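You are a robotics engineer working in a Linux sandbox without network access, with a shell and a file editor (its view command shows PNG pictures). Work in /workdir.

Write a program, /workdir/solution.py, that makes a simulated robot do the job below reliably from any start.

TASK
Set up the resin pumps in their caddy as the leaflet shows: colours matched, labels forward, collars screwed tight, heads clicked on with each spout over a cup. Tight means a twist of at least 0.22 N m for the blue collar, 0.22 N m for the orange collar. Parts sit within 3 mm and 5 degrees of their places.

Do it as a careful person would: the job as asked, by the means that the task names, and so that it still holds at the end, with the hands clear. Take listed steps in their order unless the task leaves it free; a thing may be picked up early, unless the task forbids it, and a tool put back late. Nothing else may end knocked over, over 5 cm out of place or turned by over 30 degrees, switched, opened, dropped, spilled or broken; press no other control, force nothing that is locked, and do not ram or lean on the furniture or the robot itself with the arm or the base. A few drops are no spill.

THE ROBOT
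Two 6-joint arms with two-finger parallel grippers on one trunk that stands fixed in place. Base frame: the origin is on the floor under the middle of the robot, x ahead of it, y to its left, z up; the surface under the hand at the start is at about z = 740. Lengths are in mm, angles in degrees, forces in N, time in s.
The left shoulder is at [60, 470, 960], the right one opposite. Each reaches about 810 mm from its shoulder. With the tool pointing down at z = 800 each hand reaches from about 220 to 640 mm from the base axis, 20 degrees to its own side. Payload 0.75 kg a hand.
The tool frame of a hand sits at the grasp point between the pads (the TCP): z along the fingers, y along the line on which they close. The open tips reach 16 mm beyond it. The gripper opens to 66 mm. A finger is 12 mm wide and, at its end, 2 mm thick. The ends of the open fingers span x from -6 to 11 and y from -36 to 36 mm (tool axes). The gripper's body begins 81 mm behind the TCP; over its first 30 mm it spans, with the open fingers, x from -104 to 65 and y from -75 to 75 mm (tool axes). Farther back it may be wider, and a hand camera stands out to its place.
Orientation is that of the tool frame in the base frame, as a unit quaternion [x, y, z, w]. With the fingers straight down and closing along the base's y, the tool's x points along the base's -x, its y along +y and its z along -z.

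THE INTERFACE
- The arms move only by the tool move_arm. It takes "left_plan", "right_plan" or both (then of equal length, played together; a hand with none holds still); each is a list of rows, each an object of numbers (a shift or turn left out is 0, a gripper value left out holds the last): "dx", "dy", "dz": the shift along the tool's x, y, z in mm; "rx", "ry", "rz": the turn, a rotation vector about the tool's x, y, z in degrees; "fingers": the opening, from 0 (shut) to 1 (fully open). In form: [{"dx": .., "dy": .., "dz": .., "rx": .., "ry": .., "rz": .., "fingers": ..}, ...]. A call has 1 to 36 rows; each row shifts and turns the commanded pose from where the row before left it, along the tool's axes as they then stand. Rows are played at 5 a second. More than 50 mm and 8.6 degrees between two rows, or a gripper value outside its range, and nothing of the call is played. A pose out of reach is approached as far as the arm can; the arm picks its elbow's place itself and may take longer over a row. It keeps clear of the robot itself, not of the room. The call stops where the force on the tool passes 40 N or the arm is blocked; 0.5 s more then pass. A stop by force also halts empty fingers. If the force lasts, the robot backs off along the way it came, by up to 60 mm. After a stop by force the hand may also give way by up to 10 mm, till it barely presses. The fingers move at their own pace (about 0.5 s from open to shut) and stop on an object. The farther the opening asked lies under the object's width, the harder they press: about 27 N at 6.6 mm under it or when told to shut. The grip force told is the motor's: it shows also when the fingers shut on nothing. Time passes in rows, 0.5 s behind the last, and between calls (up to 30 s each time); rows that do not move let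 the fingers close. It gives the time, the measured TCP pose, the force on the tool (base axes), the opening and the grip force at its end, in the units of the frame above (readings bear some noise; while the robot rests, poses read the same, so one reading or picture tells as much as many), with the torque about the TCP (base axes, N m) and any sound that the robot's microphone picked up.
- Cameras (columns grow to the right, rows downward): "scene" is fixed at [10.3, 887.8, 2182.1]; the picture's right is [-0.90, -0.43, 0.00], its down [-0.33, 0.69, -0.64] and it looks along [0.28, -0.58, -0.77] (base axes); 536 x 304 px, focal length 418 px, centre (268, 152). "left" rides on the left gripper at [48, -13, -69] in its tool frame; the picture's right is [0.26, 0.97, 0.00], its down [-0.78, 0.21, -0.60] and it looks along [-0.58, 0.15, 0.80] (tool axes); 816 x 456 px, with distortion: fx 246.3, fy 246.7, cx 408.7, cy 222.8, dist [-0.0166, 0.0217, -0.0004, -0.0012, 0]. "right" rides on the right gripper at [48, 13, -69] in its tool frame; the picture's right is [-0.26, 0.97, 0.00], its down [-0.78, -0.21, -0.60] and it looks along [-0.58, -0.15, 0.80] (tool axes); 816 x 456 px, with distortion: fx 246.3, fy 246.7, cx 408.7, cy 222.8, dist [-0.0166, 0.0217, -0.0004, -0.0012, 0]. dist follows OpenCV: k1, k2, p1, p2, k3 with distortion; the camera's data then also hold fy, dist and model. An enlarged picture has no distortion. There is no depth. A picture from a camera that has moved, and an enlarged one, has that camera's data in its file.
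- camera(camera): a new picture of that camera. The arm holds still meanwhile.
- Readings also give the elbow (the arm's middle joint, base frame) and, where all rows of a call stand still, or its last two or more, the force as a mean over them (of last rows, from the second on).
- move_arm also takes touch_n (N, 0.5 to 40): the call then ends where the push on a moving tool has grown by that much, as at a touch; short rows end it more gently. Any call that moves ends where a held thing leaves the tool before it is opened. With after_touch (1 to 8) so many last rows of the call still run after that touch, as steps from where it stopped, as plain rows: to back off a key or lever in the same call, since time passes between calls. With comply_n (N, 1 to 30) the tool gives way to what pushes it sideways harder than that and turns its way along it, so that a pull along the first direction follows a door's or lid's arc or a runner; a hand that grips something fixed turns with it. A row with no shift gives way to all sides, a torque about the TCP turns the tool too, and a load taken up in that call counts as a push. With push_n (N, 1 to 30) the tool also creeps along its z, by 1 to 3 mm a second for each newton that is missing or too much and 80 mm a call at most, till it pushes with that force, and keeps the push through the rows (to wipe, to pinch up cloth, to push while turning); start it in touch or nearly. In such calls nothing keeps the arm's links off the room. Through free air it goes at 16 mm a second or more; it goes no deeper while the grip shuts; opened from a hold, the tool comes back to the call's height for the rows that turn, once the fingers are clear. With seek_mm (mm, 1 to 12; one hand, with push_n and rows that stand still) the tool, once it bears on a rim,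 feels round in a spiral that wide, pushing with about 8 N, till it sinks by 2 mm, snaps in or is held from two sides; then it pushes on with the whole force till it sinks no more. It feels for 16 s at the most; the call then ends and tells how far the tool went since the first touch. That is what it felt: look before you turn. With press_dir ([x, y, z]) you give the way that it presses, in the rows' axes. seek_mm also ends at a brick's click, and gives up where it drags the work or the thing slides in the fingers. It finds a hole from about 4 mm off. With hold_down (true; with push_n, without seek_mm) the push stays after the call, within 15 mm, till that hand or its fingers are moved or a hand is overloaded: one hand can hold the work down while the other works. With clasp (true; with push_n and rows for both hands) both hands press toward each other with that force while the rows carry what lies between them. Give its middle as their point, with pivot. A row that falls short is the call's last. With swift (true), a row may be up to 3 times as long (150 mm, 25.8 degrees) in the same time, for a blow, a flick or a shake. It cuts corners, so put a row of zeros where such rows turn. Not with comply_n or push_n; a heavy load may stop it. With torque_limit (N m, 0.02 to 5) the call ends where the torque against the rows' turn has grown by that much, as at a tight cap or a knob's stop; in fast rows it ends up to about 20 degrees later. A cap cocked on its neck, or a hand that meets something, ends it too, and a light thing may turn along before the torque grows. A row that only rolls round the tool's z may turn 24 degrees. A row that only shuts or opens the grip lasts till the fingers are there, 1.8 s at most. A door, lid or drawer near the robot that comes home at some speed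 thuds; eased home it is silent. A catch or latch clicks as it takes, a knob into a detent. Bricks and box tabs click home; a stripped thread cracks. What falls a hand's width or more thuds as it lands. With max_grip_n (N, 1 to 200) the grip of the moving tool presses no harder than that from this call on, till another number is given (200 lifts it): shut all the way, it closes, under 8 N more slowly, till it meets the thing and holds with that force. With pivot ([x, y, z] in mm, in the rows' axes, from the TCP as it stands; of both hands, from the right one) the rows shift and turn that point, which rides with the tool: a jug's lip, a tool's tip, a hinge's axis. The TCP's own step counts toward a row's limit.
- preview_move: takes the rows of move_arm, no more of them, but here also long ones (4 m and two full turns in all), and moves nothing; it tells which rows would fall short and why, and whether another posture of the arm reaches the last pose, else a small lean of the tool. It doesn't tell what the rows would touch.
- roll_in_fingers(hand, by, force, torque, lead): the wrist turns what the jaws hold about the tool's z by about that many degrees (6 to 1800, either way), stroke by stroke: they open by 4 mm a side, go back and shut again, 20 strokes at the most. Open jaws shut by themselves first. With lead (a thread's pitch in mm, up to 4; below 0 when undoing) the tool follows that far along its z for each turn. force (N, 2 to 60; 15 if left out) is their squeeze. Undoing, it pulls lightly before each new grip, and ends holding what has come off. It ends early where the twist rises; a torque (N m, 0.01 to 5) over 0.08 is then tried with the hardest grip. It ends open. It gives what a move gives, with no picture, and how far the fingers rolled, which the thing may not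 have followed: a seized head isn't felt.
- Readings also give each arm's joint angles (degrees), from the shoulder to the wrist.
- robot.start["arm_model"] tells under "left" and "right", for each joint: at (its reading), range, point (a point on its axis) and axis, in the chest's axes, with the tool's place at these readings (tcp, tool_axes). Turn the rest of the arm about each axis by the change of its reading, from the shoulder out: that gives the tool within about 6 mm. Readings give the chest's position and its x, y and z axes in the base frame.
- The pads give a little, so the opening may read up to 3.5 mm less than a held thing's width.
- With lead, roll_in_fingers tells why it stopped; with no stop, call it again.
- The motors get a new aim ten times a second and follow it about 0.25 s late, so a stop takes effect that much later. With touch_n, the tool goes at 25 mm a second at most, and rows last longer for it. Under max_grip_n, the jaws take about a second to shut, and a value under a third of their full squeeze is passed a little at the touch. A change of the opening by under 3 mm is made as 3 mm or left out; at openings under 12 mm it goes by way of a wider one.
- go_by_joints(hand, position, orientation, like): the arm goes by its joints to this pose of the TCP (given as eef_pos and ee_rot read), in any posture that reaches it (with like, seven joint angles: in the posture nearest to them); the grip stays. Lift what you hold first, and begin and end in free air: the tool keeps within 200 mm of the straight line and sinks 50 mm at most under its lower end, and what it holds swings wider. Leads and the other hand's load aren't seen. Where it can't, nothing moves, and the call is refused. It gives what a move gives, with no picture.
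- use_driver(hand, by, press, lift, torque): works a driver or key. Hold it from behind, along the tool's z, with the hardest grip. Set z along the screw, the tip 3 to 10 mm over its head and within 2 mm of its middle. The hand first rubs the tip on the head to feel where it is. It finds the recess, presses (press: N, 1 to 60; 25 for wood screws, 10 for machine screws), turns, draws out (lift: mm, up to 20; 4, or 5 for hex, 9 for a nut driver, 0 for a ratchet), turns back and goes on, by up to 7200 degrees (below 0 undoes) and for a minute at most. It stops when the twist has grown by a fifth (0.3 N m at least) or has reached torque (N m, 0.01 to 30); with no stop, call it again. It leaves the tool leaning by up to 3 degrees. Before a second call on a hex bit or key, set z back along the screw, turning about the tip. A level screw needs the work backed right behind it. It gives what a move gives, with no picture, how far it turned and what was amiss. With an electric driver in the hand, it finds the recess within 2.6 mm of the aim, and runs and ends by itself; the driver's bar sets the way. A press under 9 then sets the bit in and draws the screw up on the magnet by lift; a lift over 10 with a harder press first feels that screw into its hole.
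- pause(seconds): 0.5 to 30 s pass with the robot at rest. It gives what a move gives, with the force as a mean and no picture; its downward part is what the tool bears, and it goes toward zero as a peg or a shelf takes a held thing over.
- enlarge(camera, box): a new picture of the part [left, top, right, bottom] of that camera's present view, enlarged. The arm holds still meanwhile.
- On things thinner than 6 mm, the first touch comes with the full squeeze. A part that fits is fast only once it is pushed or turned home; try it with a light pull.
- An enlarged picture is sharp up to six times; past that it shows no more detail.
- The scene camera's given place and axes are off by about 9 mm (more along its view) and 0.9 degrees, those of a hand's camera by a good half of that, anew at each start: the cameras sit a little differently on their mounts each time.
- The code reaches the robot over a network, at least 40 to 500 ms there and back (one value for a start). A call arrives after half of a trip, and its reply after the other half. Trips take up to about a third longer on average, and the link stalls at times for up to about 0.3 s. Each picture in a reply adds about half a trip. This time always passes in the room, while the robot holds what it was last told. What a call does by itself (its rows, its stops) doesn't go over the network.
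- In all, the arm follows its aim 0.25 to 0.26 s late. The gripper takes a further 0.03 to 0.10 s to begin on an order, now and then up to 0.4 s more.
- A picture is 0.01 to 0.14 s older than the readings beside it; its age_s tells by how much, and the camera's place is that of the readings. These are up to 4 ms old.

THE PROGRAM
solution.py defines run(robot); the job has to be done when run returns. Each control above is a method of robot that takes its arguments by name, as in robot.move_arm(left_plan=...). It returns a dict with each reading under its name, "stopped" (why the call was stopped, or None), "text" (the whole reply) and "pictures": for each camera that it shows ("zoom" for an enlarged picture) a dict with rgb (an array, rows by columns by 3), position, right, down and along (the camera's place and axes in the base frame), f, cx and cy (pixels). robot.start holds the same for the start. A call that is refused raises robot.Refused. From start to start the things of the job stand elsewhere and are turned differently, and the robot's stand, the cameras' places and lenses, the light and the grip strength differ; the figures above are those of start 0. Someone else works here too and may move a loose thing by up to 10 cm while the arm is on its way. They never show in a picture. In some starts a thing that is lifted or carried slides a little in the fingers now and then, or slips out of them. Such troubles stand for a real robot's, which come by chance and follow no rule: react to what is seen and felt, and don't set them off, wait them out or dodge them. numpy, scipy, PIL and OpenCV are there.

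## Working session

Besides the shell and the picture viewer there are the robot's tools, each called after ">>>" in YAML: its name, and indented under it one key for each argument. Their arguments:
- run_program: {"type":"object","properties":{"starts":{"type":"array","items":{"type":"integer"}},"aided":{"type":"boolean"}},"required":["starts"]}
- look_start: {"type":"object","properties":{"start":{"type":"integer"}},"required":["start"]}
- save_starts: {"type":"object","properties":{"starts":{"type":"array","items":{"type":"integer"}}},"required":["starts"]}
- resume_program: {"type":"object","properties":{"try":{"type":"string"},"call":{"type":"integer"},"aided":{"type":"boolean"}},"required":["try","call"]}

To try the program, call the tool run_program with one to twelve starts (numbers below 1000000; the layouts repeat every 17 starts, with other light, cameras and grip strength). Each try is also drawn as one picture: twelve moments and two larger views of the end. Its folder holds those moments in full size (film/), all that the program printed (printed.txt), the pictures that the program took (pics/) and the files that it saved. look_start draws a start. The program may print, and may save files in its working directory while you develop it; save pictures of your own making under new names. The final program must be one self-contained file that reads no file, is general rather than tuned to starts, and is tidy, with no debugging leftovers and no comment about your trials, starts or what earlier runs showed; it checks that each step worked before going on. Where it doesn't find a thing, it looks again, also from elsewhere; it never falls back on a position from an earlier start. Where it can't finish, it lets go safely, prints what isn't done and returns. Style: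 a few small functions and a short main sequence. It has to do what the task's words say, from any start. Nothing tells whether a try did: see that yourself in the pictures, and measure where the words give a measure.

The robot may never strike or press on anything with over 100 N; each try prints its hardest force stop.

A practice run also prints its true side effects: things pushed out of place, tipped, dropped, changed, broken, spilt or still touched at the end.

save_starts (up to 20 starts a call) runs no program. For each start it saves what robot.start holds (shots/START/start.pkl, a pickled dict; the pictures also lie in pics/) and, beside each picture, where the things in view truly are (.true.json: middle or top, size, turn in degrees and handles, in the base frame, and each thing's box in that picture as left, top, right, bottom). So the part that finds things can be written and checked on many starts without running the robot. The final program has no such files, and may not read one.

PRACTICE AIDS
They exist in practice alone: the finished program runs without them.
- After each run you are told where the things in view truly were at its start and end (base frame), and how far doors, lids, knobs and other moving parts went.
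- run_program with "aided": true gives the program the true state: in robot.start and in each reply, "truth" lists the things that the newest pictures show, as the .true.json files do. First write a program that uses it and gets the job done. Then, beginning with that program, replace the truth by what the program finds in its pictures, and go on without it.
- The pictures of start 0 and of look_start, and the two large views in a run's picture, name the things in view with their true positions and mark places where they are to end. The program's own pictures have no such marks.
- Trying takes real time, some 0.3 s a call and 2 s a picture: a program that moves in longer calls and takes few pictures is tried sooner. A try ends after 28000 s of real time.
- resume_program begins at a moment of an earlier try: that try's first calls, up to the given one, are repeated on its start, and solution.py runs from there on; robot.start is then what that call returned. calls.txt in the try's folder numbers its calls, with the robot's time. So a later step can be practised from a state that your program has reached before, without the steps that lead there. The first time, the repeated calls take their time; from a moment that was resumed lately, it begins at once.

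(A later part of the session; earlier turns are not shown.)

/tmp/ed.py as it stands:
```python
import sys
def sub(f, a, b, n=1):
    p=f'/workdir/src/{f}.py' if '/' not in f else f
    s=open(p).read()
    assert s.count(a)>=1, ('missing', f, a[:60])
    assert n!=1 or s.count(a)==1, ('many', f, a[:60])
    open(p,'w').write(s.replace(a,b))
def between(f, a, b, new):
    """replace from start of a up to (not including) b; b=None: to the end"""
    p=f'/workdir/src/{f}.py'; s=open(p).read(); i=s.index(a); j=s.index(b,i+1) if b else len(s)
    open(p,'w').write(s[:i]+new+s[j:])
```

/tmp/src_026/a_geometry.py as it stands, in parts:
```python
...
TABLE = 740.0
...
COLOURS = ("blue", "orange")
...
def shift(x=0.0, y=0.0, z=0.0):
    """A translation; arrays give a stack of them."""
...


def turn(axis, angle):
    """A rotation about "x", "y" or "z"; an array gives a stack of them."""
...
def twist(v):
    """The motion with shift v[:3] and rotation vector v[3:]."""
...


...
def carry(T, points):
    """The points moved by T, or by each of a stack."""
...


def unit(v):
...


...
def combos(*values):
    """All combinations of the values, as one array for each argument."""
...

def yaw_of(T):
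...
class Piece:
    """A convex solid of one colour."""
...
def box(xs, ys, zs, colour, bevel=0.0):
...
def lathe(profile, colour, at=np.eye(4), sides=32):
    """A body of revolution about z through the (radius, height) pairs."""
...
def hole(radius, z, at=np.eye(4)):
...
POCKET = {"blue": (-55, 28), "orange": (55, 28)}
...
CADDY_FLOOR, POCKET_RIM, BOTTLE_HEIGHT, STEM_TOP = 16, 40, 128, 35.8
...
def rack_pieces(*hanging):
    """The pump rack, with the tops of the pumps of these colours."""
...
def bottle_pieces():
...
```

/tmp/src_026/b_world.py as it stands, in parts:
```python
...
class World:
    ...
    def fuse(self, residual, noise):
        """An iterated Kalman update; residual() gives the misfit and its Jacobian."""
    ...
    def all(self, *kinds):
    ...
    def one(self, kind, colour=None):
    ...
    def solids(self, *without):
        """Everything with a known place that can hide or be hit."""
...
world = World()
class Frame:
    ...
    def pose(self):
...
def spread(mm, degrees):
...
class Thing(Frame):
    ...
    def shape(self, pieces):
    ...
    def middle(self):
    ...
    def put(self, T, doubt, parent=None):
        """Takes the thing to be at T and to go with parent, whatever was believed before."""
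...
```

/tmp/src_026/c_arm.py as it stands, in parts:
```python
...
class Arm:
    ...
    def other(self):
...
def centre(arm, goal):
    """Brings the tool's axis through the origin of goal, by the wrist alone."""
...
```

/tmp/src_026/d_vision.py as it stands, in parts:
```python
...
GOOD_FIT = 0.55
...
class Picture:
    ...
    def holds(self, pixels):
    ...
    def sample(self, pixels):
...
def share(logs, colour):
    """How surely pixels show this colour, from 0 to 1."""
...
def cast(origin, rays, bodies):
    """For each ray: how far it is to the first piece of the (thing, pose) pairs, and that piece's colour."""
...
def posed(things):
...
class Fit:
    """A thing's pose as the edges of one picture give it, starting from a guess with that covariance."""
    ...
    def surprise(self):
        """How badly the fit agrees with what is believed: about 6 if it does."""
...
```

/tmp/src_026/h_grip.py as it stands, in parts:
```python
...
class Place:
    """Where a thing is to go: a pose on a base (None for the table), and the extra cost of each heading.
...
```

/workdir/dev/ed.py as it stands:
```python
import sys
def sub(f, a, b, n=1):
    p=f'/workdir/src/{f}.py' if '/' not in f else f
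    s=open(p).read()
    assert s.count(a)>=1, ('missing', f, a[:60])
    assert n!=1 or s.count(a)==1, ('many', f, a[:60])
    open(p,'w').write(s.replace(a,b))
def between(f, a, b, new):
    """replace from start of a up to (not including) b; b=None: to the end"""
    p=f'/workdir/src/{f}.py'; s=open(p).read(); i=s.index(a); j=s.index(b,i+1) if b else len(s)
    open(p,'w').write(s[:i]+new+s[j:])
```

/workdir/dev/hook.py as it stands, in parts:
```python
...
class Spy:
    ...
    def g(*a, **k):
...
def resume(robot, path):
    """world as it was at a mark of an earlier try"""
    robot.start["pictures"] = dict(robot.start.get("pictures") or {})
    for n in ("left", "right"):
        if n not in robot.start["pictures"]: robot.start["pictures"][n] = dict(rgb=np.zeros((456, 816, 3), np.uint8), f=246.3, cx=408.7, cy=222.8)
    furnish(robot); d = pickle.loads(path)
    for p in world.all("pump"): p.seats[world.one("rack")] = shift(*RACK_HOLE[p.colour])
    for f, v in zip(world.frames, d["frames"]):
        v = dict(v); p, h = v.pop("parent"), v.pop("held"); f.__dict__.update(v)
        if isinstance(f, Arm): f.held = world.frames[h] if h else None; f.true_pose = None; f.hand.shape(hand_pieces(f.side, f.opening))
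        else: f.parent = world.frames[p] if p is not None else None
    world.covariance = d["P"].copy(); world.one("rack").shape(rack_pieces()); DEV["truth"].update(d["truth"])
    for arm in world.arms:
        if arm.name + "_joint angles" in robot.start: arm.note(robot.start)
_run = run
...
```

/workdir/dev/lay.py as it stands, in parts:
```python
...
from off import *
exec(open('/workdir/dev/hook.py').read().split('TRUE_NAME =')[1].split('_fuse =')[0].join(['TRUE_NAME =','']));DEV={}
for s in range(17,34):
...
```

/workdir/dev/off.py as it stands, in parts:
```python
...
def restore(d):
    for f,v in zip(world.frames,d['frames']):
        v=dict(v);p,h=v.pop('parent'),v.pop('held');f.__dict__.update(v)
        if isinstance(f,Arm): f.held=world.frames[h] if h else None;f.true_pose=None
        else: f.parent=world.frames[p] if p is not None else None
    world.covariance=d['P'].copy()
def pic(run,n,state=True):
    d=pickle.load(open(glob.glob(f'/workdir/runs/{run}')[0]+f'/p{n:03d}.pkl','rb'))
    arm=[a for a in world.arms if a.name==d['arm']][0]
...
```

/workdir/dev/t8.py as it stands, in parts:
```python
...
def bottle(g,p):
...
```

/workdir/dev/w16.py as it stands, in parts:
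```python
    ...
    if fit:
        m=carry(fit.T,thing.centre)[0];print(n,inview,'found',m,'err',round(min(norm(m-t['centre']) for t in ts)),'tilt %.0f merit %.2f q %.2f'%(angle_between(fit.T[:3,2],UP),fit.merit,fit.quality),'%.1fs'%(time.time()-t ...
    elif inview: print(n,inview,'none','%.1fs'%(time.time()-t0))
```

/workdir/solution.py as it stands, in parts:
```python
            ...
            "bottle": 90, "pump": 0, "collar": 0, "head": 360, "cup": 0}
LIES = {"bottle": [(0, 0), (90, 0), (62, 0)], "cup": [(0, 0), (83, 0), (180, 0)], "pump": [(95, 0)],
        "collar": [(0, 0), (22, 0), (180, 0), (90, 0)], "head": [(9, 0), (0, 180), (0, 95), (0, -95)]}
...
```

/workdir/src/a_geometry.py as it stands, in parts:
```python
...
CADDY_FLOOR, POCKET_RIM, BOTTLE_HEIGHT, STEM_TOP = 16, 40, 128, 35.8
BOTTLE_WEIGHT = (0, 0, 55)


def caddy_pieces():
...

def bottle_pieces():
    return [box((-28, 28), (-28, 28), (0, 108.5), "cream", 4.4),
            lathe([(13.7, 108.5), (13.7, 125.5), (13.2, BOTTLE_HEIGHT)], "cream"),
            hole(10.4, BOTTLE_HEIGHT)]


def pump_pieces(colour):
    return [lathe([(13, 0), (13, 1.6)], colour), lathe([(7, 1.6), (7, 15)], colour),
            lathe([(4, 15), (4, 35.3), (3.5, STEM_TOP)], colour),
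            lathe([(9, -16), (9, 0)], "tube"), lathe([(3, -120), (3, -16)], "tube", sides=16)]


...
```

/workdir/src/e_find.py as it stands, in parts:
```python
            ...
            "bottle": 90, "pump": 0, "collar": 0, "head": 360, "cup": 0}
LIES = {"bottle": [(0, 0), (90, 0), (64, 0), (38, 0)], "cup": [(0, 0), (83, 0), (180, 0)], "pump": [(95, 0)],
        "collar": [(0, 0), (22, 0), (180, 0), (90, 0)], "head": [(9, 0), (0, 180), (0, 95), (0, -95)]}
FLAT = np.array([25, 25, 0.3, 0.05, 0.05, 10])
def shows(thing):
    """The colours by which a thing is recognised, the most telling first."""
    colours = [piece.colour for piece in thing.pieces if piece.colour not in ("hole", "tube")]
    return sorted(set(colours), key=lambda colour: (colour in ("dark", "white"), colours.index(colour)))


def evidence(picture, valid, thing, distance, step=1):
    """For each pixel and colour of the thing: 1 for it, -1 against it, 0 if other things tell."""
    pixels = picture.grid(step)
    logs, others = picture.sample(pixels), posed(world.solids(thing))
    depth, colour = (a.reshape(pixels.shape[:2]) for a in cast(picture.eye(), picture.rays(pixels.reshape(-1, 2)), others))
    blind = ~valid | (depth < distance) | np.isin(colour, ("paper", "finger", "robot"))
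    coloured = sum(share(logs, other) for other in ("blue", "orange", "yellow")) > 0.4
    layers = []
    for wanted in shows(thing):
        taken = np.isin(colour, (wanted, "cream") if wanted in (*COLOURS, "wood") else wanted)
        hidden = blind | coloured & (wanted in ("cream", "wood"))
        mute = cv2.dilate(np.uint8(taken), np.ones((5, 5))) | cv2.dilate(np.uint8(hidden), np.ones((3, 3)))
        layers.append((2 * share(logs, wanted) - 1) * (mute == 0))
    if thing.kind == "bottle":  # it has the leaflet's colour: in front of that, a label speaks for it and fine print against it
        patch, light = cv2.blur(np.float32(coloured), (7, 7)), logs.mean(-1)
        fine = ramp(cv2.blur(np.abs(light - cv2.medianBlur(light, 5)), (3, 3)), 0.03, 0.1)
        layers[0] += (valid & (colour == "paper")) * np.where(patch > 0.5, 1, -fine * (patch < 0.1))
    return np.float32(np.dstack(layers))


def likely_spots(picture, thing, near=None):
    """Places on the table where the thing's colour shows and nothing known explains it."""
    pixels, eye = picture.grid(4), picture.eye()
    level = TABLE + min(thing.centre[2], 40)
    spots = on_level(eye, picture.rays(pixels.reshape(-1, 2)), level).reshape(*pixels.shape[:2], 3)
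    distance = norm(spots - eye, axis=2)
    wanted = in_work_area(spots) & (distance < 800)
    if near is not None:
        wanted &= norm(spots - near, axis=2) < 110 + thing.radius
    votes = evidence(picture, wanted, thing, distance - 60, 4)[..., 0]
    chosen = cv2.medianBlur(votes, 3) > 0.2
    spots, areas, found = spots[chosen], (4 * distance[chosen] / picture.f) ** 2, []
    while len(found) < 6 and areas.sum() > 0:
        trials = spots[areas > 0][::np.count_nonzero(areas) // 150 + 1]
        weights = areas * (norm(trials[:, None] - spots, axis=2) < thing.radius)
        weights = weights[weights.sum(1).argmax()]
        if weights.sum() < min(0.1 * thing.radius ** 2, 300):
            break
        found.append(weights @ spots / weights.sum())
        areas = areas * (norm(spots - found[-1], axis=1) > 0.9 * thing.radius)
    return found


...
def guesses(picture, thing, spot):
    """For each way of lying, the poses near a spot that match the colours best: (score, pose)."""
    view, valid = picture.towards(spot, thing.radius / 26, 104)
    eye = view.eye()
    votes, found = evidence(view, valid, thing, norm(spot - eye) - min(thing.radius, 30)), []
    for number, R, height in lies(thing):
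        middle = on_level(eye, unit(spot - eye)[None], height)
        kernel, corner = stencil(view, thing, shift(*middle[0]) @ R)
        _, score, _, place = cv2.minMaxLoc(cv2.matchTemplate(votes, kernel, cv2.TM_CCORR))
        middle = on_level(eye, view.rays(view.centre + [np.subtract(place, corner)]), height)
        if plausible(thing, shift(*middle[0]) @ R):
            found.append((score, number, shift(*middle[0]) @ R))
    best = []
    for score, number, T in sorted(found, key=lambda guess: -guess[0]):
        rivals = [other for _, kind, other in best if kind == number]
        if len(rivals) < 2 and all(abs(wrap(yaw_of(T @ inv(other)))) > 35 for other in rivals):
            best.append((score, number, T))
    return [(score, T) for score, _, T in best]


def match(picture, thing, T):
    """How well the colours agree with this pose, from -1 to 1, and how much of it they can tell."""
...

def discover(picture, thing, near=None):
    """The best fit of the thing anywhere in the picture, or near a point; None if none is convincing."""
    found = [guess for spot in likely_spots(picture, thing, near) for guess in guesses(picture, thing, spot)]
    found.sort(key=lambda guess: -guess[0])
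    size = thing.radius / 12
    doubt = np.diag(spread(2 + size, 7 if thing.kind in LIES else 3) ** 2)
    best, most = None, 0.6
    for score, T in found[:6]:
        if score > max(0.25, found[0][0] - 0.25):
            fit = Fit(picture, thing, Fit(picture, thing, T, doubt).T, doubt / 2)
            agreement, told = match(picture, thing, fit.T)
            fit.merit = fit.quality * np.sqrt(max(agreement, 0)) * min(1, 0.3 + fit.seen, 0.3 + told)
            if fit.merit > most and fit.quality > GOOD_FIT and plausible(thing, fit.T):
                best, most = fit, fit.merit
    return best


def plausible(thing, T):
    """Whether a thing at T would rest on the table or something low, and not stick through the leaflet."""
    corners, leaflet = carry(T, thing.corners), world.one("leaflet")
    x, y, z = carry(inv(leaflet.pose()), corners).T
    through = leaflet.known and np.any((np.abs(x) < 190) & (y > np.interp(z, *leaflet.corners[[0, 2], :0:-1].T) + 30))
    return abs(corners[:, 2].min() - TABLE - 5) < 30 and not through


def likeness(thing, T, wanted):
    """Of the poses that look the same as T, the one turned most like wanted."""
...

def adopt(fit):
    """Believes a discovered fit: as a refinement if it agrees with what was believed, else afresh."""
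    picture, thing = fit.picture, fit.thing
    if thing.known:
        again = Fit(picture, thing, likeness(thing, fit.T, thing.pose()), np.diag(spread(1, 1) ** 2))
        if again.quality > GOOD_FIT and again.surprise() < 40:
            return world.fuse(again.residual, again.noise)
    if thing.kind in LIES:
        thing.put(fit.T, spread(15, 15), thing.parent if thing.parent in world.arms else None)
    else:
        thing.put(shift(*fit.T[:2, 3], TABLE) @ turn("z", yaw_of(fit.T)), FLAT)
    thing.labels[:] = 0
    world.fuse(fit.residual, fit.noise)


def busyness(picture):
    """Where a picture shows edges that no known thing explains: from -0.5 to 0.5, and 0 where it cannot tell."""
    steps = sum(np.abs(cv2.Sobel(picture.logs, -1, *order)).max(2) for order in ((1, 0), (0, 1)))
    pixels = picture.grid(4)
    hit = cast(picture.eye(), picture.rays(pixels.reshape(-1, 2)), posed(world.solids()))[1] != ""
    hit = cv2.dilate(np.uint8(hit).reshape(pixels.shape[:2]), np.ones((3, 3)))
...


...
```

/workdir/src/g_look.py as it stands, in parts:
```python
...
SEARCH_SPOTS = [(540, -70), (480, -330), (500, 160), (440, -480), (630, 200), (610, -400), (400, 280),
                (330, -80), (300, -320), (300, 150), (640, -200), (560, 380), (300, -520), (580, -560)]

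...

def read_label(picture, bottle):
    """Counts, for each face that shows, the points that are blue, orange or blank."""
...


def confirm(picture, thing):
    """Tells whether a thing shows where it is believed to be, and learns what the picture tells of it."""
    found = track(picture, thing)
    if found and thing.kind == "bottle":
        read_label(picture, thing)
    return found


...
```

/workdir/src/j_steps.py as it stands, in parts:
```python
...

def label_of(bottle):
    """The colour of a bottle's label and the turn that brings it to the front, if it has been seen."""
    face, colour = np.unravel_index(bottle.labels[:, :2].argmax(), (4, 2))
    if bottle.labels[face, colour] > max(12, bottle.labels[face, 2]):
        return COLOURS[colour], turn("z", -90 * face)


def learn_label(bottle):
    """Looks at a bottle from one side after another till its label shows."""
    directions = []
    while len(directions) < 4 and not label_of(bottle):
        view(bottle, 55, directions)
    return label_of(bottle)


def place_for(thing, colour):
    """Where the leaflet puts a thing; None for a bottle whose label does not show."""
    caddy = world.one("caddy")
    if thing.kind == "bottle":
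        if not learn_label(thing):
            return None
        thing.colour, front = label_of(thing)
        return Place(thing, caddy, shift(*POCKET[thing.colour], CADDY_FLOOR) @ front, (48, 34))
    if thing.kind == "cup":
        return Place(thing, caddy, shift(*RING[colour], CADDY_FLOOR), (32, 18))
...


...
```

View /workdir/v/a.png

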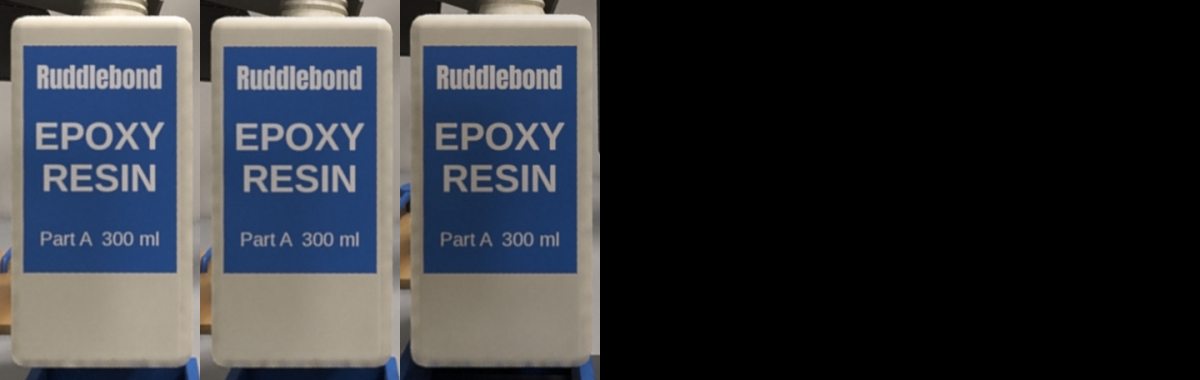

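```bash
cd /workdir/dev; python3 - <<'P'
from ed import *
between('a_geometry','def bottle_pieces','def pump_pieces','''def bottle_pieces(colour=None, face=0):
    """A bottle, with a label of this colour on one of its four faces if that is known."""
    label = carry(turn("z", 90 * face), combos((-23, 23), (-28.2, -28), (30, 98)).T)
    return [box((-28, 28), (-28, 28), (0, 108.5), "cream", 4.4),
            lathe([(13.7, 108.5), (13.7, 125.5), (13.2, BOTTLE_HEIGHT)], "cream"),
            hole(10.4, BOTTLE_HEIGHT)] + ([Piece(label, colour)] if colour else [])


''')
between('g_look','def read_label','def confirm','')
sub('g_look','''    if found and thing.kind == "bottle":
        read_label(picture, thing)''','''    if found:
        read_label(picture, thing, thing.pose())''')
between('j_steps','def label_of','def learn_label','')
sub('j_steps','''        thing.colour, front = label_of(thing)
        return Place(thing, caddy, shift(*POCKET[thing.colour], CADDY_FLOOR) @ front, (48, 34))''','''        thing.colour, face = label_of(thing)
        return Place(thing, caddy, shift(*POCKET[thing.colour], CADDY_FLOOR) @ turn("z", -90 * face), (48, 34))''')
sub('e_find','''    colours = [piece.colour for piece in thing.pieces if piece.colour not in ("hole", "tube")]
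''','''    unused = ("hole", "tube") + COLOURS * (thing.kind == "bottle")
    colours = [piece.colour for piece in thing.pieces if piece.colour not in unused]
''')
sub('e_find','''def discover(picture''','''def label_of(bottle):
    """The colour of a bottle's label and the face that bears it; nothing if it has not been seen."""
    face, colour = np.unravel_index(bottle.labels[:, :2].argmax(), (4, 2))
    return (COLOURS[colour], face) if bottle.labels[face, colour] > max(12, bottle.labels[face, 2]) else ()


def read_label(picture, thing, T, afresh=False):
    """Counts the blue, orange and blank points on each face of a bottle at T, and adds the label to its model."""
    if thing.kind != "bottle":
        return
    x, z = combos(np.linspace(-19, 19, 7), np.linspace(34, 85, 9))
    eye, others, before = picture.eye(), posed(world.solids(thing)), label_of(thing)
    thing.labels *= not afresh
    for face, side in enumerate(T @ turn("z", (0, 90, 180, 270))):
        points = carry(side, np.c_[x, np.full(len(x), -28), z])
        pixels, rays = picture.pixels(points), unit(points - eye)
        shown = picture.holds(pixels) & (rays @ side[:3, 1] > 0.2) & (cast(eye, rays, others)[0] > norm(points - eye, axis=1))
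        votes = [share(picture.sample(pixels[None])[0], colour)[shown].sum() for colour in COLOURS]
        thing.labels[face] += votes + [shown.sum() - sum(votes)]
    if label_of(thing) != before:
        thing.shape(bottle_pieces(*label_of(thing)))


def discover(picture''')
sub('e_find','''            fit = Fit(picture, thing, Fit(picture, thing, T, doubt).T, doubt / 2)
''','''            for covariance in (doubt, doubt / 2):
                read_label(picture, thing, T, afresh=True)
                fit = Fit(picture, thing, T, covariance)
                T = fit.T
''')
between('e_find','def adopt','def busyness','''def adopt(fit):
    """Believes a discovered fit: as a refinement if it agrees with what was believed, else afresh."""
    picture, thing = fit.picture, fit.thing
    alike = likeness(thing, fit.T, thing.pose())
    if thing.known:
        read_label(picture, thing, alike, afresh=True)
        again = Fit(picture, thing, alike, np.diag(spread(1, 1) ** 2))
        if again.quality > GOOD_FIT and again.surprise() < 40:
            return world.fuse(again.residual, again.noise)
    if thing.kind in LIES:
        thing.put(fit.T, spread(15, 15), thing.parent if thing.parent in world.arms else None)
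    else:
        thing.put(shift(*fit.T[:2, 3], TABLE) @ turn("z", yaw_of(fit.T)), FLAT)
    read_label(picture, thing, fit.T, afresh=True)
    world.fuse(fit.residual, fit.noise)


''')
P
python3 w16.py 026_start15 16 56
```

```text
16 ['res'] none 0.9s
19 ['res', 'har'] found [617.1 191.2 808.6] err 6 tilt 1 merit 0.85 q 0.92 0.5s
21 ['har'] none 0.1s
24 ['res', 'har'] found [671.9 109.1 792.1] err 5 tilt 64 merit 0.62 q 0.83 1.1s
26 ['har'] none 0.1s
29 ['res', 'har'] none 1.1s
30 ['res'] none 0.0s
35 ['res', 'har'] none 0.1s
42 ['res', 'har'] none 0.7s
43 ['res'] none 0.0s
44 ['res', 'har'] none 0.7s
46 ['res', 'har'] none 1.0s
48 ['res', 'har'] none 0.0s
49 ['res', 'har'] none 0.9s
50 ['res', 'har'] none 0.0s
52 ['res', 'har'] none 1.2s
53 ['res', 'har'] none 0.3s
```

```bash
cd /workdir/dev; python3 - <<'P'
from ed import *
sub('e_find','''def read_label(picture, thing, T, afresh=False):
    """Counts the blue, orange and blank points on each face of a bottle at T, and adds the label to its model."""
    if thing.kind != "bottle":
        return
    x, z = combos(np.linspace(-19, 19, 7), np.linspace(34, 85, 9))
    eye, others, before = picture.eye(), posed(world.solids(thing)), label_of(thing)
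    thing.labels *= not afresh
    for face, side in enumerate(T @ turn("z", (0, 90, 180, 270))):
''','''def read_label(picture, thing, T):
    """Counts the blue, orange and blank points on each face, if the thing at T is a bottle."""
    x, z = combos(np.linspace(-19, 19, 7), np.linspace(34, 85, 9))
    eye, others, counts = picture.eye(), posed(world.solids(thing)), np.zeros((4, 3))
    for face, side in enumerate(T @ turn("z", (0, 90, 180, 270)) if thing.kind == "bottle" else ()):
''')
sub('e_find','''        thing.labels[face] += votes + [shown.sum() - sum(votes)]
    if label_of(thing) != before:
        thing.shape(bottle_pieces(*label_of(thing)))
''','''        counts[face] = votes + [shown.sum() - sum(votes)]
    return counts


def set_label(thing, counts):
    """Believes these counts, and gives a bottle's model the label that they show."""
    before, thing.labels = label_of(thing), counts
    if label_of(thing) != before:
        thing.shape(bottle_pieces(*label_of(thing)))
''')
sub('e_find','read_label(picture, thing, T, afresh=True)\n                fit','set_label(thing, read_label(picture, thing, T))\n                fit')
sub('e_find','    best, most = None, 0.6\n','    best, most, counts = None, 0.6, thing.labels\n')
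sub('e_find','''                best, most = fit, fit.merit
''','''                best, most = fit, fit.merit
    set_label(thing, counts)
''')
sub('e_find','''    alike = likeness(thing, fit.T, thing.pose())
    if thing.known:
        read_label(picture, thing, alike, afresh=True)
        again = Fit(picture, thing, alike,''','''    if thing.known:
        again = Fit(picture, thing, likeness(thing, fit.T, thing.pose()),''')
sub('e_find','    read_label(picture, thing, fit.T, afresh=True)\n','    set_label(thing, read_label(picture, thing, fit.T))\n')
sub('g_look','        read_label(picture, thing, thing.pose())','        set_label(thing, thing.labels + read_label(picture, thing, thing.pose()))')
sub('/workdir/dev/off.py',"    world.covariance=d['P'].copy()\n","    world.covariance=d['P'].copy()\n    for b in world.all('bottle'): b.shape(bottle_pieces(*label_of(b)))\n")
sub('/workdir/dev/hook.py',"""    for arm in world.arms:
        if arm.name + "_joint angles\"""","""    for b in world.all("bottle"): b.shape(bottle_pieces(*label_of(b)))
    for arm in world.arms:
        if arm.name + "_joint angles\"""")
P
cat > w19.py <<'P'
from off import *
run=sys.argv[1];ims=[]
for n in map(int,sys.argv[2:]):
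    p=pic(run,n);world.one('rack').shape(rack_pieces());thing=sorted(world.all('bottle'),key=lambda t:t.known)[0];thing.known=False
    spots=likely_spots(p,thing);print(n,'spots',spots)
    found=sorted([g for s in spots for g in guesses(p,thing,s)],key=lambda g:-g[0])
    doubt=np.diag(spread(2+thing.radius/12,7)**2)
    for score,T in found[:12]:
        T0=T
        for c in(doubt,doubt/2):
            set_label(thing,read_label(p,thing,T));fit=Fit(p,thing,T,c);T=fit.T
        a,told=match(p,thing,fit.T)
        print('  score %.2f q %.2f agree %.2f told %.2f seen %.2f'%(score,fit.quality,a,told,fit.seen),carry(T0,thing.centre)[0],T0[:3,2].round(2),'->',carry(T,thing.centre)[0],T[:3,2].round(2),label_of(thing)[:1])
P
python3 w19.py 026_start15 44 46 49 52
```

```text
44 spots [array([690.8,  78.6, 780. ]), array([621.3, 107.1, 780. ])]
  score 0.32 q 0.38 agree 0.34 told 0.55 seen 0.86 [639.3  99.6 795.5] [-0.8  0.5  0.4] -> [643.1 103.2 801.7] [-0.7  0.4  0.6] ()
  score 0.30 q 0.32 agree 0.45 told 0.47 seen 0.79 [663.6  97.9 795.5] [-0.5  0.8  0.4] -> [665.6  92.4 802.2] [-0.4  0.7  0.6] ()
  score 0.29 q 0.35 agree 0.19 told 0.46 seen 0.81 [659.   96.3 795.5] [-0.8  0.3  0.4] -> [663.6  99.7 798.7] [-0.8  0.3  0.5] ()
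  score 0.28 q 0.62 agree 0.48 told 0.50 seen 0.63 [637.1 118.3 809.9] [-0.2  0.6  0.8] -> [641.9 126.9 801.9] [-0.1  0.6  0.8] ()
  score 0.28 q 0.51 agree 0.59 told 0.40 seen 0.74 [642.3 113.5 809.9] [-0.5  0.3  0.8] -> [648.8 120.7 807.9] [-0.6  0.4  0.7] ()
  score 0.26 q 0.39 agree 0.33 told 0.49 seen 0.85 [700.6  68.7 795.5] [ 0.8 -0.3  0.4] -> [694.1  68.3 806.9] [ 0.8 -0.3  0.5] ()
  score 0.26 q 0.35 agree 0.38 told 0.53 seen 0.84 [644.8  95.3 809.9] [-0.6  0.2  0.8] -> [639.5  89.3 812.8] [-0.6  0.1  0.8] ('blue',)
  score 0.25 q 0.65 agree 0.46 told 0.50 seen 0.62 [639.2 120.  809.9] [-0.2  0.6  0.8] -> [642.7 126.8 801.5] [-0.1  0.6  0.8] ()
  score 0.25 q 0.37 agree 0.34 told 0.50 seen 0.60 [676.6  86.9 772.1] [-0.5  0.9  0. ] -> [677.5  92.5 764.7] [-0.5  0.8 -0.1] ('blue',)
  score 0.24 q 0.48 agree 0.39 told 0.49 seen 0.74 [685.1  67.5 772. ] [ 0.3 -0.9  0. ] -> [680.4  66.7 776.5] [ 0.2 -1.  -0.1] ()
  score 0.22 q 0.28 agree 0.31 told 0.41 seen 0.80 [671.   95.8 808. ] [0. 0. 1.] -> [678.4  94.  820.2] [ 0.1 -0.   1. ] ('blue',)
  score 0.21 q 0.42 agree 0.45 told 0.38 seen 0.58 [683.6 104.5 772.1] [-0.2  1.   0. ] -> [687.  101.8 771.9] [-0.1  1.   0.1] ('blue',)
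46 spots [array([669.7,  90. , 780. ]), array([739.4,  70.8, 780. ])]
  score 0.46 q 0.44 agree 0.60 told 0.62 seen 0.74 [664.5  93.  772.1] [-0.9  0.3  0. ] -> [670.3  95.5 764.9] [-1.   0.2  0. ] ('blue',)
  score 0.42 q 0.29 agree 0.39 told 0.62 seen 0.85 [630.5 105.5 795.5] [-0.8  0.5  0.4] -> [640.2 110.9 803.8] [-0.7  0.5  0.6] ()
  score 0.42 q 0.46 agree 0.58 told 0.57 seen 0.79 [628.4 108.8 809.9] [-0.6  0.2  0.8] -> [635.1 119.3 805.8] [-0.6  0.3  0.8] ()
  score 0.40 q 0.55 agree 0.58 told 0.57 seen 0.66 [639.9 121.7 809.9] [-0.1  0.6  0.8] -> [639.6 125.8 804.5] [-0.1  0.5  0.8] ()
  score 0.40 q 0.69 agree 0.57 told 0.54 seen 0.68 [677.2  95.7 795.6] [ 0.9 -0.2  0.4] -> [672.  109.7 791.5] [ 0.9 -0.   0.4] ('blue',)
  score 0.40 q 0.35 agree 0.52 told 0.64 seen 0.78 [652.3  93.5 772.1] [-0.9  0.5  0. ] -> [662.5 101.1 770.2] [-0.9  0.5  0. ] ('blue',)
  score 0.39 q 0.32 agree 0.33 told 0.60 seen 0.81 [644.8  97.5 795.5] [-0.8  0.5  0.4] -> [652.9 104.7 798.5] [-0.7  0.5  0.5] ()
  score 0.39 q 0.36 agree 0.56 told 0.62 seen 0.84 [622.8 113.3 809.9] [-0.5  0.3  0.8] -> [622.1 115.7 814.3] [-0.5  0.4  0.7] ()
  score 0.38 q 0.56 agree 0.58 told 0.56 seen 0.65 [636.2 124.9 809.9] [-0.2  0.6  0.8] -> [637.6 127.4 805.7] [-0.1  0.5  0.8] ()
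  score 0.37 q 0.36 agree 0.54 told 0.64 seen 0.72 [682.2  75.6 772.1] [ 0.8 -0.6  0. ] -> [687.6  87.4 769.1] [ 0.9 -0.4 -0. ] ('blue',)
  score 0.34 q 0.64 agree 0.60 told 0.57 seen 0.69 [678.3  90.5 795.6] [ 0.8 -0.3  0.4] -> [675.1 106.2 783.6] [ 0.9 -0.   0.4] ('blue',)
  score 0.31 q 0.29 agree 0.46 told 0.61 seen 0.77 [668.6  92.2 772.1] [-0.5  0.9  0. ] -> [668.2  90.3 774.3] [-0.6  0.8  0. ] ('blue',)
49 spots [array([615.1,  68.1, 780. ])]
  score 0.31 q 0.39 agree 0.47 told 0.54 seen 0.88 [675.5 125.9 772.1] [-0.3 -0.9  0. ] -> [674.  125.4 769.7] [-0.3 -1.  -0. ] ('blue',)
  score 0.28 q 0.50 agree 0.44 told 0.55 seen 0.86 [691.7 160.4 772.1] [0.3 0.9 0. ] -> [685.8 156.6 761.5] [ 0.3  0.9 -0. ] ('blue',)
  score 0.28 q 0.39 agree 0.49 told 0.54 seen 1.00 [652.5  86.5 809.9] [-0.3 -0.5  0.8] -> [649.9  84.7 803.6] [-0.3 -0.6  0.8] ()
  score 0.28 q 0.36 agree 0.47 told 0.44 seen 0.84 [641.1  82.  795.5] [-0.6 -0.7  0.4] -> [637.9  90.7 800.4] [-0.6 -0.6  0.6] ()
  score 0.26 q 0.56 agree 0.59 told 0.48 seen 0.63 [701.2 144.7 795.6] [0.9 0.2 0.4] -> [692.9 135.9 781.8] [0.9 0.1 0.3] ('blue',)
  score 0.26 q 0.52 agree 0.46 told 0.48 seen 0.93 [664.1  93.7 809.9] [ 0.2 -0.6  0.8] -> [665.1  85.9 809.3] [ 0.2 -0.6  0.8] ()
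  score 0.21 q 0.33 agree 0.40 told 0.56 seen 0.99 [675.6 111.1 808. ] [0. 0. 1.] -> [667.8 110.3 800.1] [-0.1  0.   1. ] ()
  score 0.17 q 0.37 agree 0.36 told 0.53 seen 0.99 [680.3 124.9 808. ] [0. 0. 1.] -> [673.  115.1 803.9] [-0. -0.  1.] ()
52 spots [array([642.5, 110.8, 780. ]), array([711.8, 185.8, 780. ]), array([ 730.7, -189.1,  780. ])]
  score 0.43 q 0.25 agree 0.55 told 0.63 seen 1.00 [661.4 115.5 795.6] [0.6 0.7 0.4] -> [667.  118.  788.1] [0.7 0.7 0.3] ('blue',)
  score 0.43 q 0.52 agree 0.62 told 0.58 seen 0.91 [647.8  80.6 809.9] [-0.  -0.6  0.8] -> [645.9  83.8 805.2] [ 0.1 -0.7  0.8] ()
  score 0.42 q 0.33 agree 0.57 told 0.67 seen 0.88 [682.2 149.8 772.1] [0.6 0.8 0. ] -> [679.8 146.7 765.7] [ 0.7  0.8 -0. ] ('blue',)
  score 0.40 q 0.80 agree 0.62 told 0.56 seen 0.89 [674.2 112.6 795.6] [0.9 0.2 0.4] -> [673.3 114.8 792.6] [ 0.9 -0.   0.4] ('blue',)
  score 0.40 q 0.35 agree 0.45 told 0.60 seen 1.00 [632.   77.6 809.9] [-0.4 -0.5  0.8] -> [639.9  74.2 806.7] [-0.3 -0.5  0.8] ()
  score 0.39 q 0.26 agree 0.50 told 0.65 seen 1.00 [655.9 115.1 772.1] [-0.5 -0.9  0. ] -> [659.7 115.  774. ] [-0.5 -0.9  0. ] ('blue',)
  score 0.39 q 0.46 agree 0.64 told 0.57 seen 0.93 [647.4  82.3 809.9] [-0.1 -0.6  0.8] -> [649.1  83.  808.7] [-0.  -0.7  0.7] ()
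  score 0.38 q 0.29 agree 0.45 told 0.63 seen 1.00 [650.4 100.8 808. ] [0. 0. 1.] -> [657.  101.3 808.2] [0. 0. 1.] ()
  score 0.38 q 0.38 agree 0.59 told 0.59 seen 0.85 [660.5 133.  772.1] [-0.8 -0.6  0. ] -> [661.  130.7 768.1] [-0.8 -0.6 -0. ] ('blue',)
  score 0.37 q 0.27 agree 0.48 told 0.63 seen 1.00 [683.8 151.4 772.1] [0.5 0.9 0. ] -> [687.7 147.3 772.7] [0.5 0.8 0. ] ('blue',)
  score 0.33 q 0.18 agree 0.44 told 0.55 seen 1.00 [649.4 100.5 795.5] [-0.5 -0.8  0.4] -> [652.8  98.7 798. ] [-0.4 -0.8  0.5] ()
  score 0.33 q 0.31 agree 0.44 told 0.59 seen 0.88 [652.5  95.2 808. ] [0. 0. 1.] -> [649.1  97.1 806.7] [-0.  -0.1  1. ] ()
```

```bash
cd /workdir/dev; python3 - <<'P'
from ed import *
between('e_find','    if thing.kind == "bottle":  # it has','    return np.float32(np.dstack(layers))','')
sub('e_find','''        if plausible(thing, shift(*middle[0]) @ R):
            found.append(''','''        found.append(''')
sub('e_find','[(0, 0), (90, 0), (64, 0), (38, 0)]','[(0, 0), (90, 0), (62, 0)]')
sub('a_geometry','''    label = carry(turn("z", 90 * face), combos((-23, 23), (-28.2, -28), (30, 98)).T)
''','''    label = carry(turn("z", 90 * face), np.vstack([LABEL, LABEL - (0, 0.2, 0)]))
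''')
sub('a_geometry','BOTTLE_WEIGHT = (0, 0, 55)\n','BOTTLE_WEIGHT = (0, 0, 55)\nLABEL = np.array([(-23.0, -28, 30), (23, -28, 30), (23, -28, 98), (-23, -28, 98)])\n')
between('e_find','def discover','def plausible','''def label_guesses(picture, bottle):
    """The poses of a bottle that would explain a four-cornered patch of colour as its label."""
    lens = np.array([(picture.f, 0, picture.centre[0] - 0.5), (0, picture.f, picture.centre[1] - 0.5), (0, 0, 1)])
    masks = [np.uint8(share(picture.logs, colour) > 0.5) for colour in COLOURS]
    for patch in (patch for mask in masks for patch in cv2.findContours(mask, cv2.RETR_EXTERNAL, cv2.CHAIN_APPROX_SIMPLE)[0]):
        hull = cv2.convexHull(patch, clockwise=True)
        corners = np.float64(cv2.approxPolyDP(hull, 0.04 * cv2.arcLength(hull, True), True))
        for first in range(4 if len(corners) == 4 and cv2.contourArea(patch) > 400 else 0):
            _, turns, shifts, errors = cv2.solvePnPGeneric(LABEL, np.roll(corners, first, 0), lens, None, flags=cv2.SOLVEPNP_SQPNP)
            T = picture.pose() @ twist(np.r_[shifts[0][:, 0], np.degrees(turns[0][:, 0])])
            seen_already = any(norm(carry(T, bottle.centre) - other.middle()) < 45 for other in world.solids(bottle))
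            if errors[0, 0] < 3 and plausible(bottle, T) and not seen_already:
                yield T


def discover(picture, thing, near=None):
    """The best fit of the thing anywhere in the picture, or near a point; None if none is convincing.

    A bottle in front of the leaflet, which has its colour, is told by its label.
    """
    found = [guess for spot in likely_spots(picture, thing, near) for guess in guesses(picture, thing, spot)]
    found.sort(key=lambda guess: -guess[0])
    starts = [(T, 0) for score, T in found[:6] if score > max(0.25, found[0][0] - 0.25)]
    starts += [(T, 0.8) for T in label_guesses(picture, thing)] if thing.kind == "bottle" else []
    doubt = np.diag(spread(2 + thing.radius / 12, 7 if thing.kind in LIES else 3) ** 2)
    best, most, counts = None, 0.6, thing.labels
    for T, credit in starts:
        for covariance in (doubt, doubt / 2):
            set_label(thing, read_label(picture, thing, T))
            fit = Fit(picture, thing, T, covariance)
            T = fit.T
        agreement, told = match(picture, thing, T)
        merit = fit.quality * max(np.sqrt(max(agreement, 0)) * min(1, 0.3 + fit.seen, 0.3 + told), credit)
        if merit > most and plausible(thing, T):
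            best, most = fit, merit
    set_label(thing, counts)
    return best


''')
P
grep -n "merit" ../src/*.py; sed -i 's/merit %.2f q/q/; s/fit.merit,//' w16.py; python3 w16.py 026_start15 16 76
```

```text
../src/e_find.py:177:        merit = fit.quality * max(np.sqrt(max(agreement, 0)) * min(1, 0.3 + fit.seen, 0.3 + told), credit)
../src/e_find.py:178:        if merit > most and plausible(thing, T):
../src/e_find.py:179:            best, most = fit, merit
16 ['res'] none 0.3s
19 ['res', 'har'] found [617.1 191.2 808.6] err 6 tilt 1 q 0.92 0.9s
21 ['har'] none 0.1s
24 ['res', 'har'] found [672. 109. 792.] err 5 tilt 64 q 0.83 0.4s
26 ['har'] none 0.1s
29 ['res', 'har'] none 0.8s
30 ['res'] none 0.3s
35 ['res', 'har'] none 0.1s
42 ['res', 'har'] none 0.7s
43 ['res'] none 0.1s
44 ['res', 'har'] none 0.1s
46 ['res', 'har'] none 0.7s
48 ['res', 'har'] none 1.0s
49 ['res', 'har'] none 0.1s
50 ['res', 'har'] none 0.0s
52 ['res', 'har'] found [676.5 118.3 790.3] err 15 tilt 62 q 0.80 0.8s
53 ['res', 'har'] none 0.2s
56 ['har'] none 0.2s
58 ['res'] none 0.1s
62 ['res'] none 0.1s
64 ['res'] none 0.1s
65 ['res'] none 0.1s
69 ['res', 'har'] found [670.4 111.6 790.6] err 6 tilt 64 q 0.96 1.2s
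70 ['har'] none 0.1s
72 ['res', 'har'] none 0.1s
74 ['res', 'har'] found [672.2 110.5 791.4] err 6 tilt 64 q 0.83 0.4s
75 ['res', 'har'] none 0.2s
```

```bash
cd /workdir/dev; python3 - <<'P'
from ed import *
sub('e_find','[(T, 0.8) for','[(T, 0.85) for')
sub('g_look','(640, -200), (560, 380)','(650, 50), (640, -200), (560, 380)')
P
./ls_ 026_start4 | cut -c1-900 | head -12; echo; ./ls_ 026_start5 | cut -c1-1100 | grep -B1 -A1 '!!'; echo;  ./ls_ 026_start6 | cut -c1-900 | grep -B1 -A1 '!!'
```

```text
[4] scan 15 [61] refit 1 [65] drag_caddy caddy [82] drag_caddy caddy [100] drag_caddy caddy [115] drag_caddy caddy [130] drag_caddy caddy 
[135] !! bring_caddy the caddy is not where it was [135] recover [135] drag_caddy caddy [150] drag_caddy caddy 
[152] install bottle [159] SITS orange bottle [415.7 -8.4 0.3 169.7] [159] plan 1.9 left w27.4 h240 lean-60 at[-2.2 -3.7 121.5] None [284.1 -107.9 756. ] [171] refit 1 [197] ease -0.0 [203] SITS orange bottle [0.2 -0.1 0.4 0.1] 
[203] install bottle [208] SITS blue bottle [309.8 -8.3 0.3 -55.2] [208] plan 3.6 left w27.4 h60 lean-50 at[3.8 6.6 125.4] None [394.9 -112.9 756. ] [220] refit 1 
[220] !! install the blue bottle cannot be set down as it is held [220] recover [234] ease 0.3 
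[236] install blue bottle [238] SITS blue bottle [222.5 -17.2 1.2 -12.1] [238] plan 1.9 left w27.4 h345 lean-70 at[0. 0. 119.] None [394.8 -112.6 756. ] [273] ease 0.7 [279] SITS blue bottle [0.8 0. 0.5 0. ] 
[279] install orange bottle [281] SITS orange bottle [0.4 0.1 0.3 0. ] 
[281] install blue pump blue [283] SITS blue pump [319. -12.2 0.5 -0. ] [283] plan 0.6 right w8.0 h330 lean-50 at[0. 0. 27.] None [394.9 -114.5 884. ] [293] refit 0 [317] ease 0.0 [322] SITS blue pump [2.1 -1.9 0.2 -0. ] 
[322] install orange pump orange [324] SITS orange pump [366.7 -11.4 0.4 0. ] [324] plan 0.6 right w8.0 h240 lean-50 at[0. 0. 27.] None [284.6 -109. 884.1] [358] wiggle right  [364] ease 0.5 [369] SITS orange pump [0.8 -1. 0.2 0. ] 
[369] install blue collar blue [371] refit 0 [373] SITS blue collar [190.1 -131.6 3. -0. ] [373] plan 3.9 right w35.7 h45 lean40 at[-2.3 -2.3 13.8] None [394.1 -111.6 878.3] 
[384] !! install the fingers did not get hold of the blue collar [384] recover 
[384] install blue collar blue [386] SITS blue collar [190.2 -130.5 0.2 -0. ] [386] plan 3.4 right w35.7 h75 lean20 at[-0.4 -1.7 14.7] None [394.1 -111.6 878.3] [420] wiggle right  [423] ease 5.0 [436] ease 0.0 [441] SITS blue collar [1.8 1.8 0.5 0. ] 

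[318] install blue collar blue [320] SITS blue collar [193.2 -129.4 0.1 0. ] [320] plan 2.9 right w35.7 h150 lean-40 at[-2.8 1.6 13.8] None [397.6 -114.3 877.9] [336] refit 1 [352] wiggle right  [355] ease 5.9 [367] wiggle right  [370] ease 4.9 [382] wiggle right  [386] ease 4.3 
[387] !! install the blue collar does not go into its place [387] recover 
[390] install blue collar blue [393] refit 0 [396] refit 0 [399] refit 0 [402] SITS blue collar [1.6 1.3 0.4 -0. ] 
--
[656] install orange head orange [658] SITS orange head [412.7 -154.7 178.4 -69.7] [658] plan 8.5 right w17.0 h105 lean-170 at[-0.4 1.7 -5.8] w26.0 h0 lean-40 at[3.2 0. 22.8] [290.1 -123.9 906.4] [666] hand_over right 26.0 [700] wiggle left  [703] ease 4.2 [717] wiggle left  [720] ease 14.4 [738] wiggle left  [740] ease 4.5 
[741] !! install the orange head does not go into its place [741] recover [756] ease 0.6 
[758] install orange head orange [760] SITS orange head [250.4 -158.5 3.4 -61.1] [760] plan 1.3 left w26.0 h0 lean-40 at[3.2 0. 22.8] None [289.6 -122.9 905.8] [789] wiggle left  [792] ease 4.5 [806] wiggle left  [809] ease 4.3 [824] wiggle left  [827] ease 4.7 
[828] !! install the orange head does not go into its place [828] recover [847] ease 0.5 
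[849] install orange head orange [851] SITS orange head [250.5 -157.1 4.1 -61.2] [851] plan 1.2 left w26.0 h0 lean-40 at[3.2 0. 22.8] None [289.2 -122.3 905.5] [882] ease 1.7 [888] SITS orange head [0.9 2.8 1.3 -1.9] [888] aim_spout orange head [892] SITS spout -1.7154981953311388 [892] click_on orange head [902] ease 3.0 [903] move_arm right 7 {} [294.5, -112.4, 948.1] F [-0.5, -1.4, 20.9] w 15.0 heard: snap [905] aim_spout orange head [909] SITS spout -1.7526993370425084 

[4] scan 15 [67] refit 1 [69] refit 1 [71] drag_caddy caddy [87] drag_caddy caddy [104] drag_caddy caddy [120] drag_caddy caddy [133] drag_caddy caddy [146] drag_caddy caddy 
[160] !! bring_caddy the caddy does not come within reach [160] recover [160] drag_caddy caddy [173] drag_caddy caddy [189] drag_caddy caddy [203] drag_caddy caddy [216] drag_caddy caddy [231] drag_caddy caddy 
[248] !! bring_caddy the caddy does not come within reach [248] recover [248] drag_caddy caddy [263] drag_caddy caddy [280] drag_caddy caddy [297] drag_caddy caddy [313] drag_caddy caddy 
[315] install bottle [322] SITS blue bottle [279.9 -7.7 0.1 129.3] [322] plan 2.8 left w27.4 h180 lean-60 at[-4.3 0. 121.5] None [389.8 -113.4 756. ] [334] refit 1 
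[334] !! install the blue bottle cannot be set down as it is held [334] recover [349] ease 0.4 
[351] install blue bottle [353] SITS blue bottle [272.3 -15.8 0.1 -155. ] [353] plan 2.6 left w27.4 h255 lean-60 at[-1.1 -4.2 121.5] None [389.8 -113.3 756. ] [366] refit 1 [393] ease 0.9 [399] SITS blue bottle [1.3 -1.1 0.4 0. ] 
--
[567] tighten blue collar [569] refit 1 [646] refit 1 [648] SITS screwed False 3.6906566949687214 0.20282575866946034 
[648] !! tighten the blue collar is not screwed tight [648] recover 
[648] install blue collar blue [650] SITS blue collar [3.2 -5.5 0.1 0. ] 
--
[820] install orange head orange [822] SITS orange head [419.9 -161.1 16.3 126.8] [822] plan 3.1 right w26.0 h45 lean-20 at[0. 0. 19.] None [282.6 -94.2 908.2] [854] wiggle right  [856] ease 13.2 [868] wiggle right  [871] ease 12.8 [882] wiggle right  [885] ease 12.6 
[886] !! install the orange head does not go into its place [886] recover [888] move_arm right 2 {} [285.1, -90.6, 990.6] F [2.8, 4.5, -2.2] w 44.0 heard: thud | hardest press of base, trunk or arm so far: 69 N 
[889] install orange head orange [893] refit 0 [896] refit 0 [899] refit 0 [902] refit 0 [905] refit 0 [908] refit 0 [909] scan 15 [914] SITS orange head [154.1 -157.3 90.2 137.4] [914] plan 17.4 left w17.0 h105 lean100 at[2.5 -9.5 2.3] w26.0 h105 lean-30 at[-1.3 4.8 27.7] [270. -320. 740.] [924] hand_over left 26.0 [955] ease 1.2 [959] SITS orange head [229. -164.7 5.1 99.2] [959] plan 0.6 right w26.0 h210 lean-50 at[-3.3 -1.9 22.2] None [283.2 -94.3 908. ] [985] wiggle right  [992] ease 2.9 [997] SITS orange head [0.5 2. 0.8 -0.3] [997] aim_spout orange head [1001] SITS spout -0.138267087926645 [1001] click_on orange head [1011] ease 2.3 [1012] move_arm right 7 {} [284.4, -88.7, 949.5] F [1.8, 4.0, 25.8] w 15.1 heard: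 snap | hardest press of base, trunk or arm so far: 69 N [1014] aim_spout orange head [1018] SITS spout -0.27405879371003133 
```

```bash
cd /workdir/dev; grep -m2 -B12 "hardest press" ../runs/026_start6/log.txt | cut -c1-200 | sed 's/  */ /g' | head -32; grep -l "hardest press" ../runs/02*/log.txt; grep -h "hardest press" ../runs/026*/log.txt | grep -o "so far: [0-9]* N" | sort | uniq -c
```

```text
[705 t1316] move_arm right 3 {} [286.2, -91.5, 897.8] F [0.2, -1.2, 9.3] w 34.2 
[705 t1316] >> wiggle right 
[706 t1324] move_arm right 31 {} [282.7, -92.2, 893.3] F [-1.8, -3.9, 7.4] w 33.8 
[706 t1324] fine [ 0. 0. -3.] z 879.9
[707 t1325] move_arm right 3 {} [282.8, -92.1, 893.3] F [1.2, 0.2, 12.2] w 33.8 
[707 t1325] fine [ 0. 0. -3.] z 879.9
[708 t1326] move_arm right 3 {} [283.0, -91.9, 893.3] F [0.3, 0.4, 15.9] w 33.8 
[708 t1326] fine [ 0. -0. -3.] z 879.8
[709 t1328] move_arm right 3 {} [283.1, -91.9, 893.3] F [-5.6, -7.9, 16.0] w 33.8 
[710 t1329] move_arm right 4 {} [283.1, -91.5, 893.5] F [1.8, 1.0, 9.4] w 33.8 
[710 t1329] << ease_down -0.6
[711 t1332] move_arm left 36 {} [-57.2, -121.5, 1104.0] F [2.5, 1.2, -7.9] w 66.0 left hand out of reach, approached as far as the arm can: row 10 (row 10: the arm would meet the robot's body; sh
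[712 t1333] move_arm left 12 {} [-52.8, -141.1, 1153.2] F [-1.7, -3.7, 2.3] w 66.0 left hand out of reach, approached as far as the arm can: row 2 (row 2: the arm would meet the robot's body; sho
[712 t1333] >> let_go right 54.2
[713 t1334] move_arm right 2 {} [283.0, -91.6, 893.9] F [-2.5, -3.5, -0.6] w 53.9 the left forearm leant on something, up to 21 N | hardest press of base, trunk or arm so far: 69 N
../runs/026_start6/log.txt
    281 so far: 69 N
```

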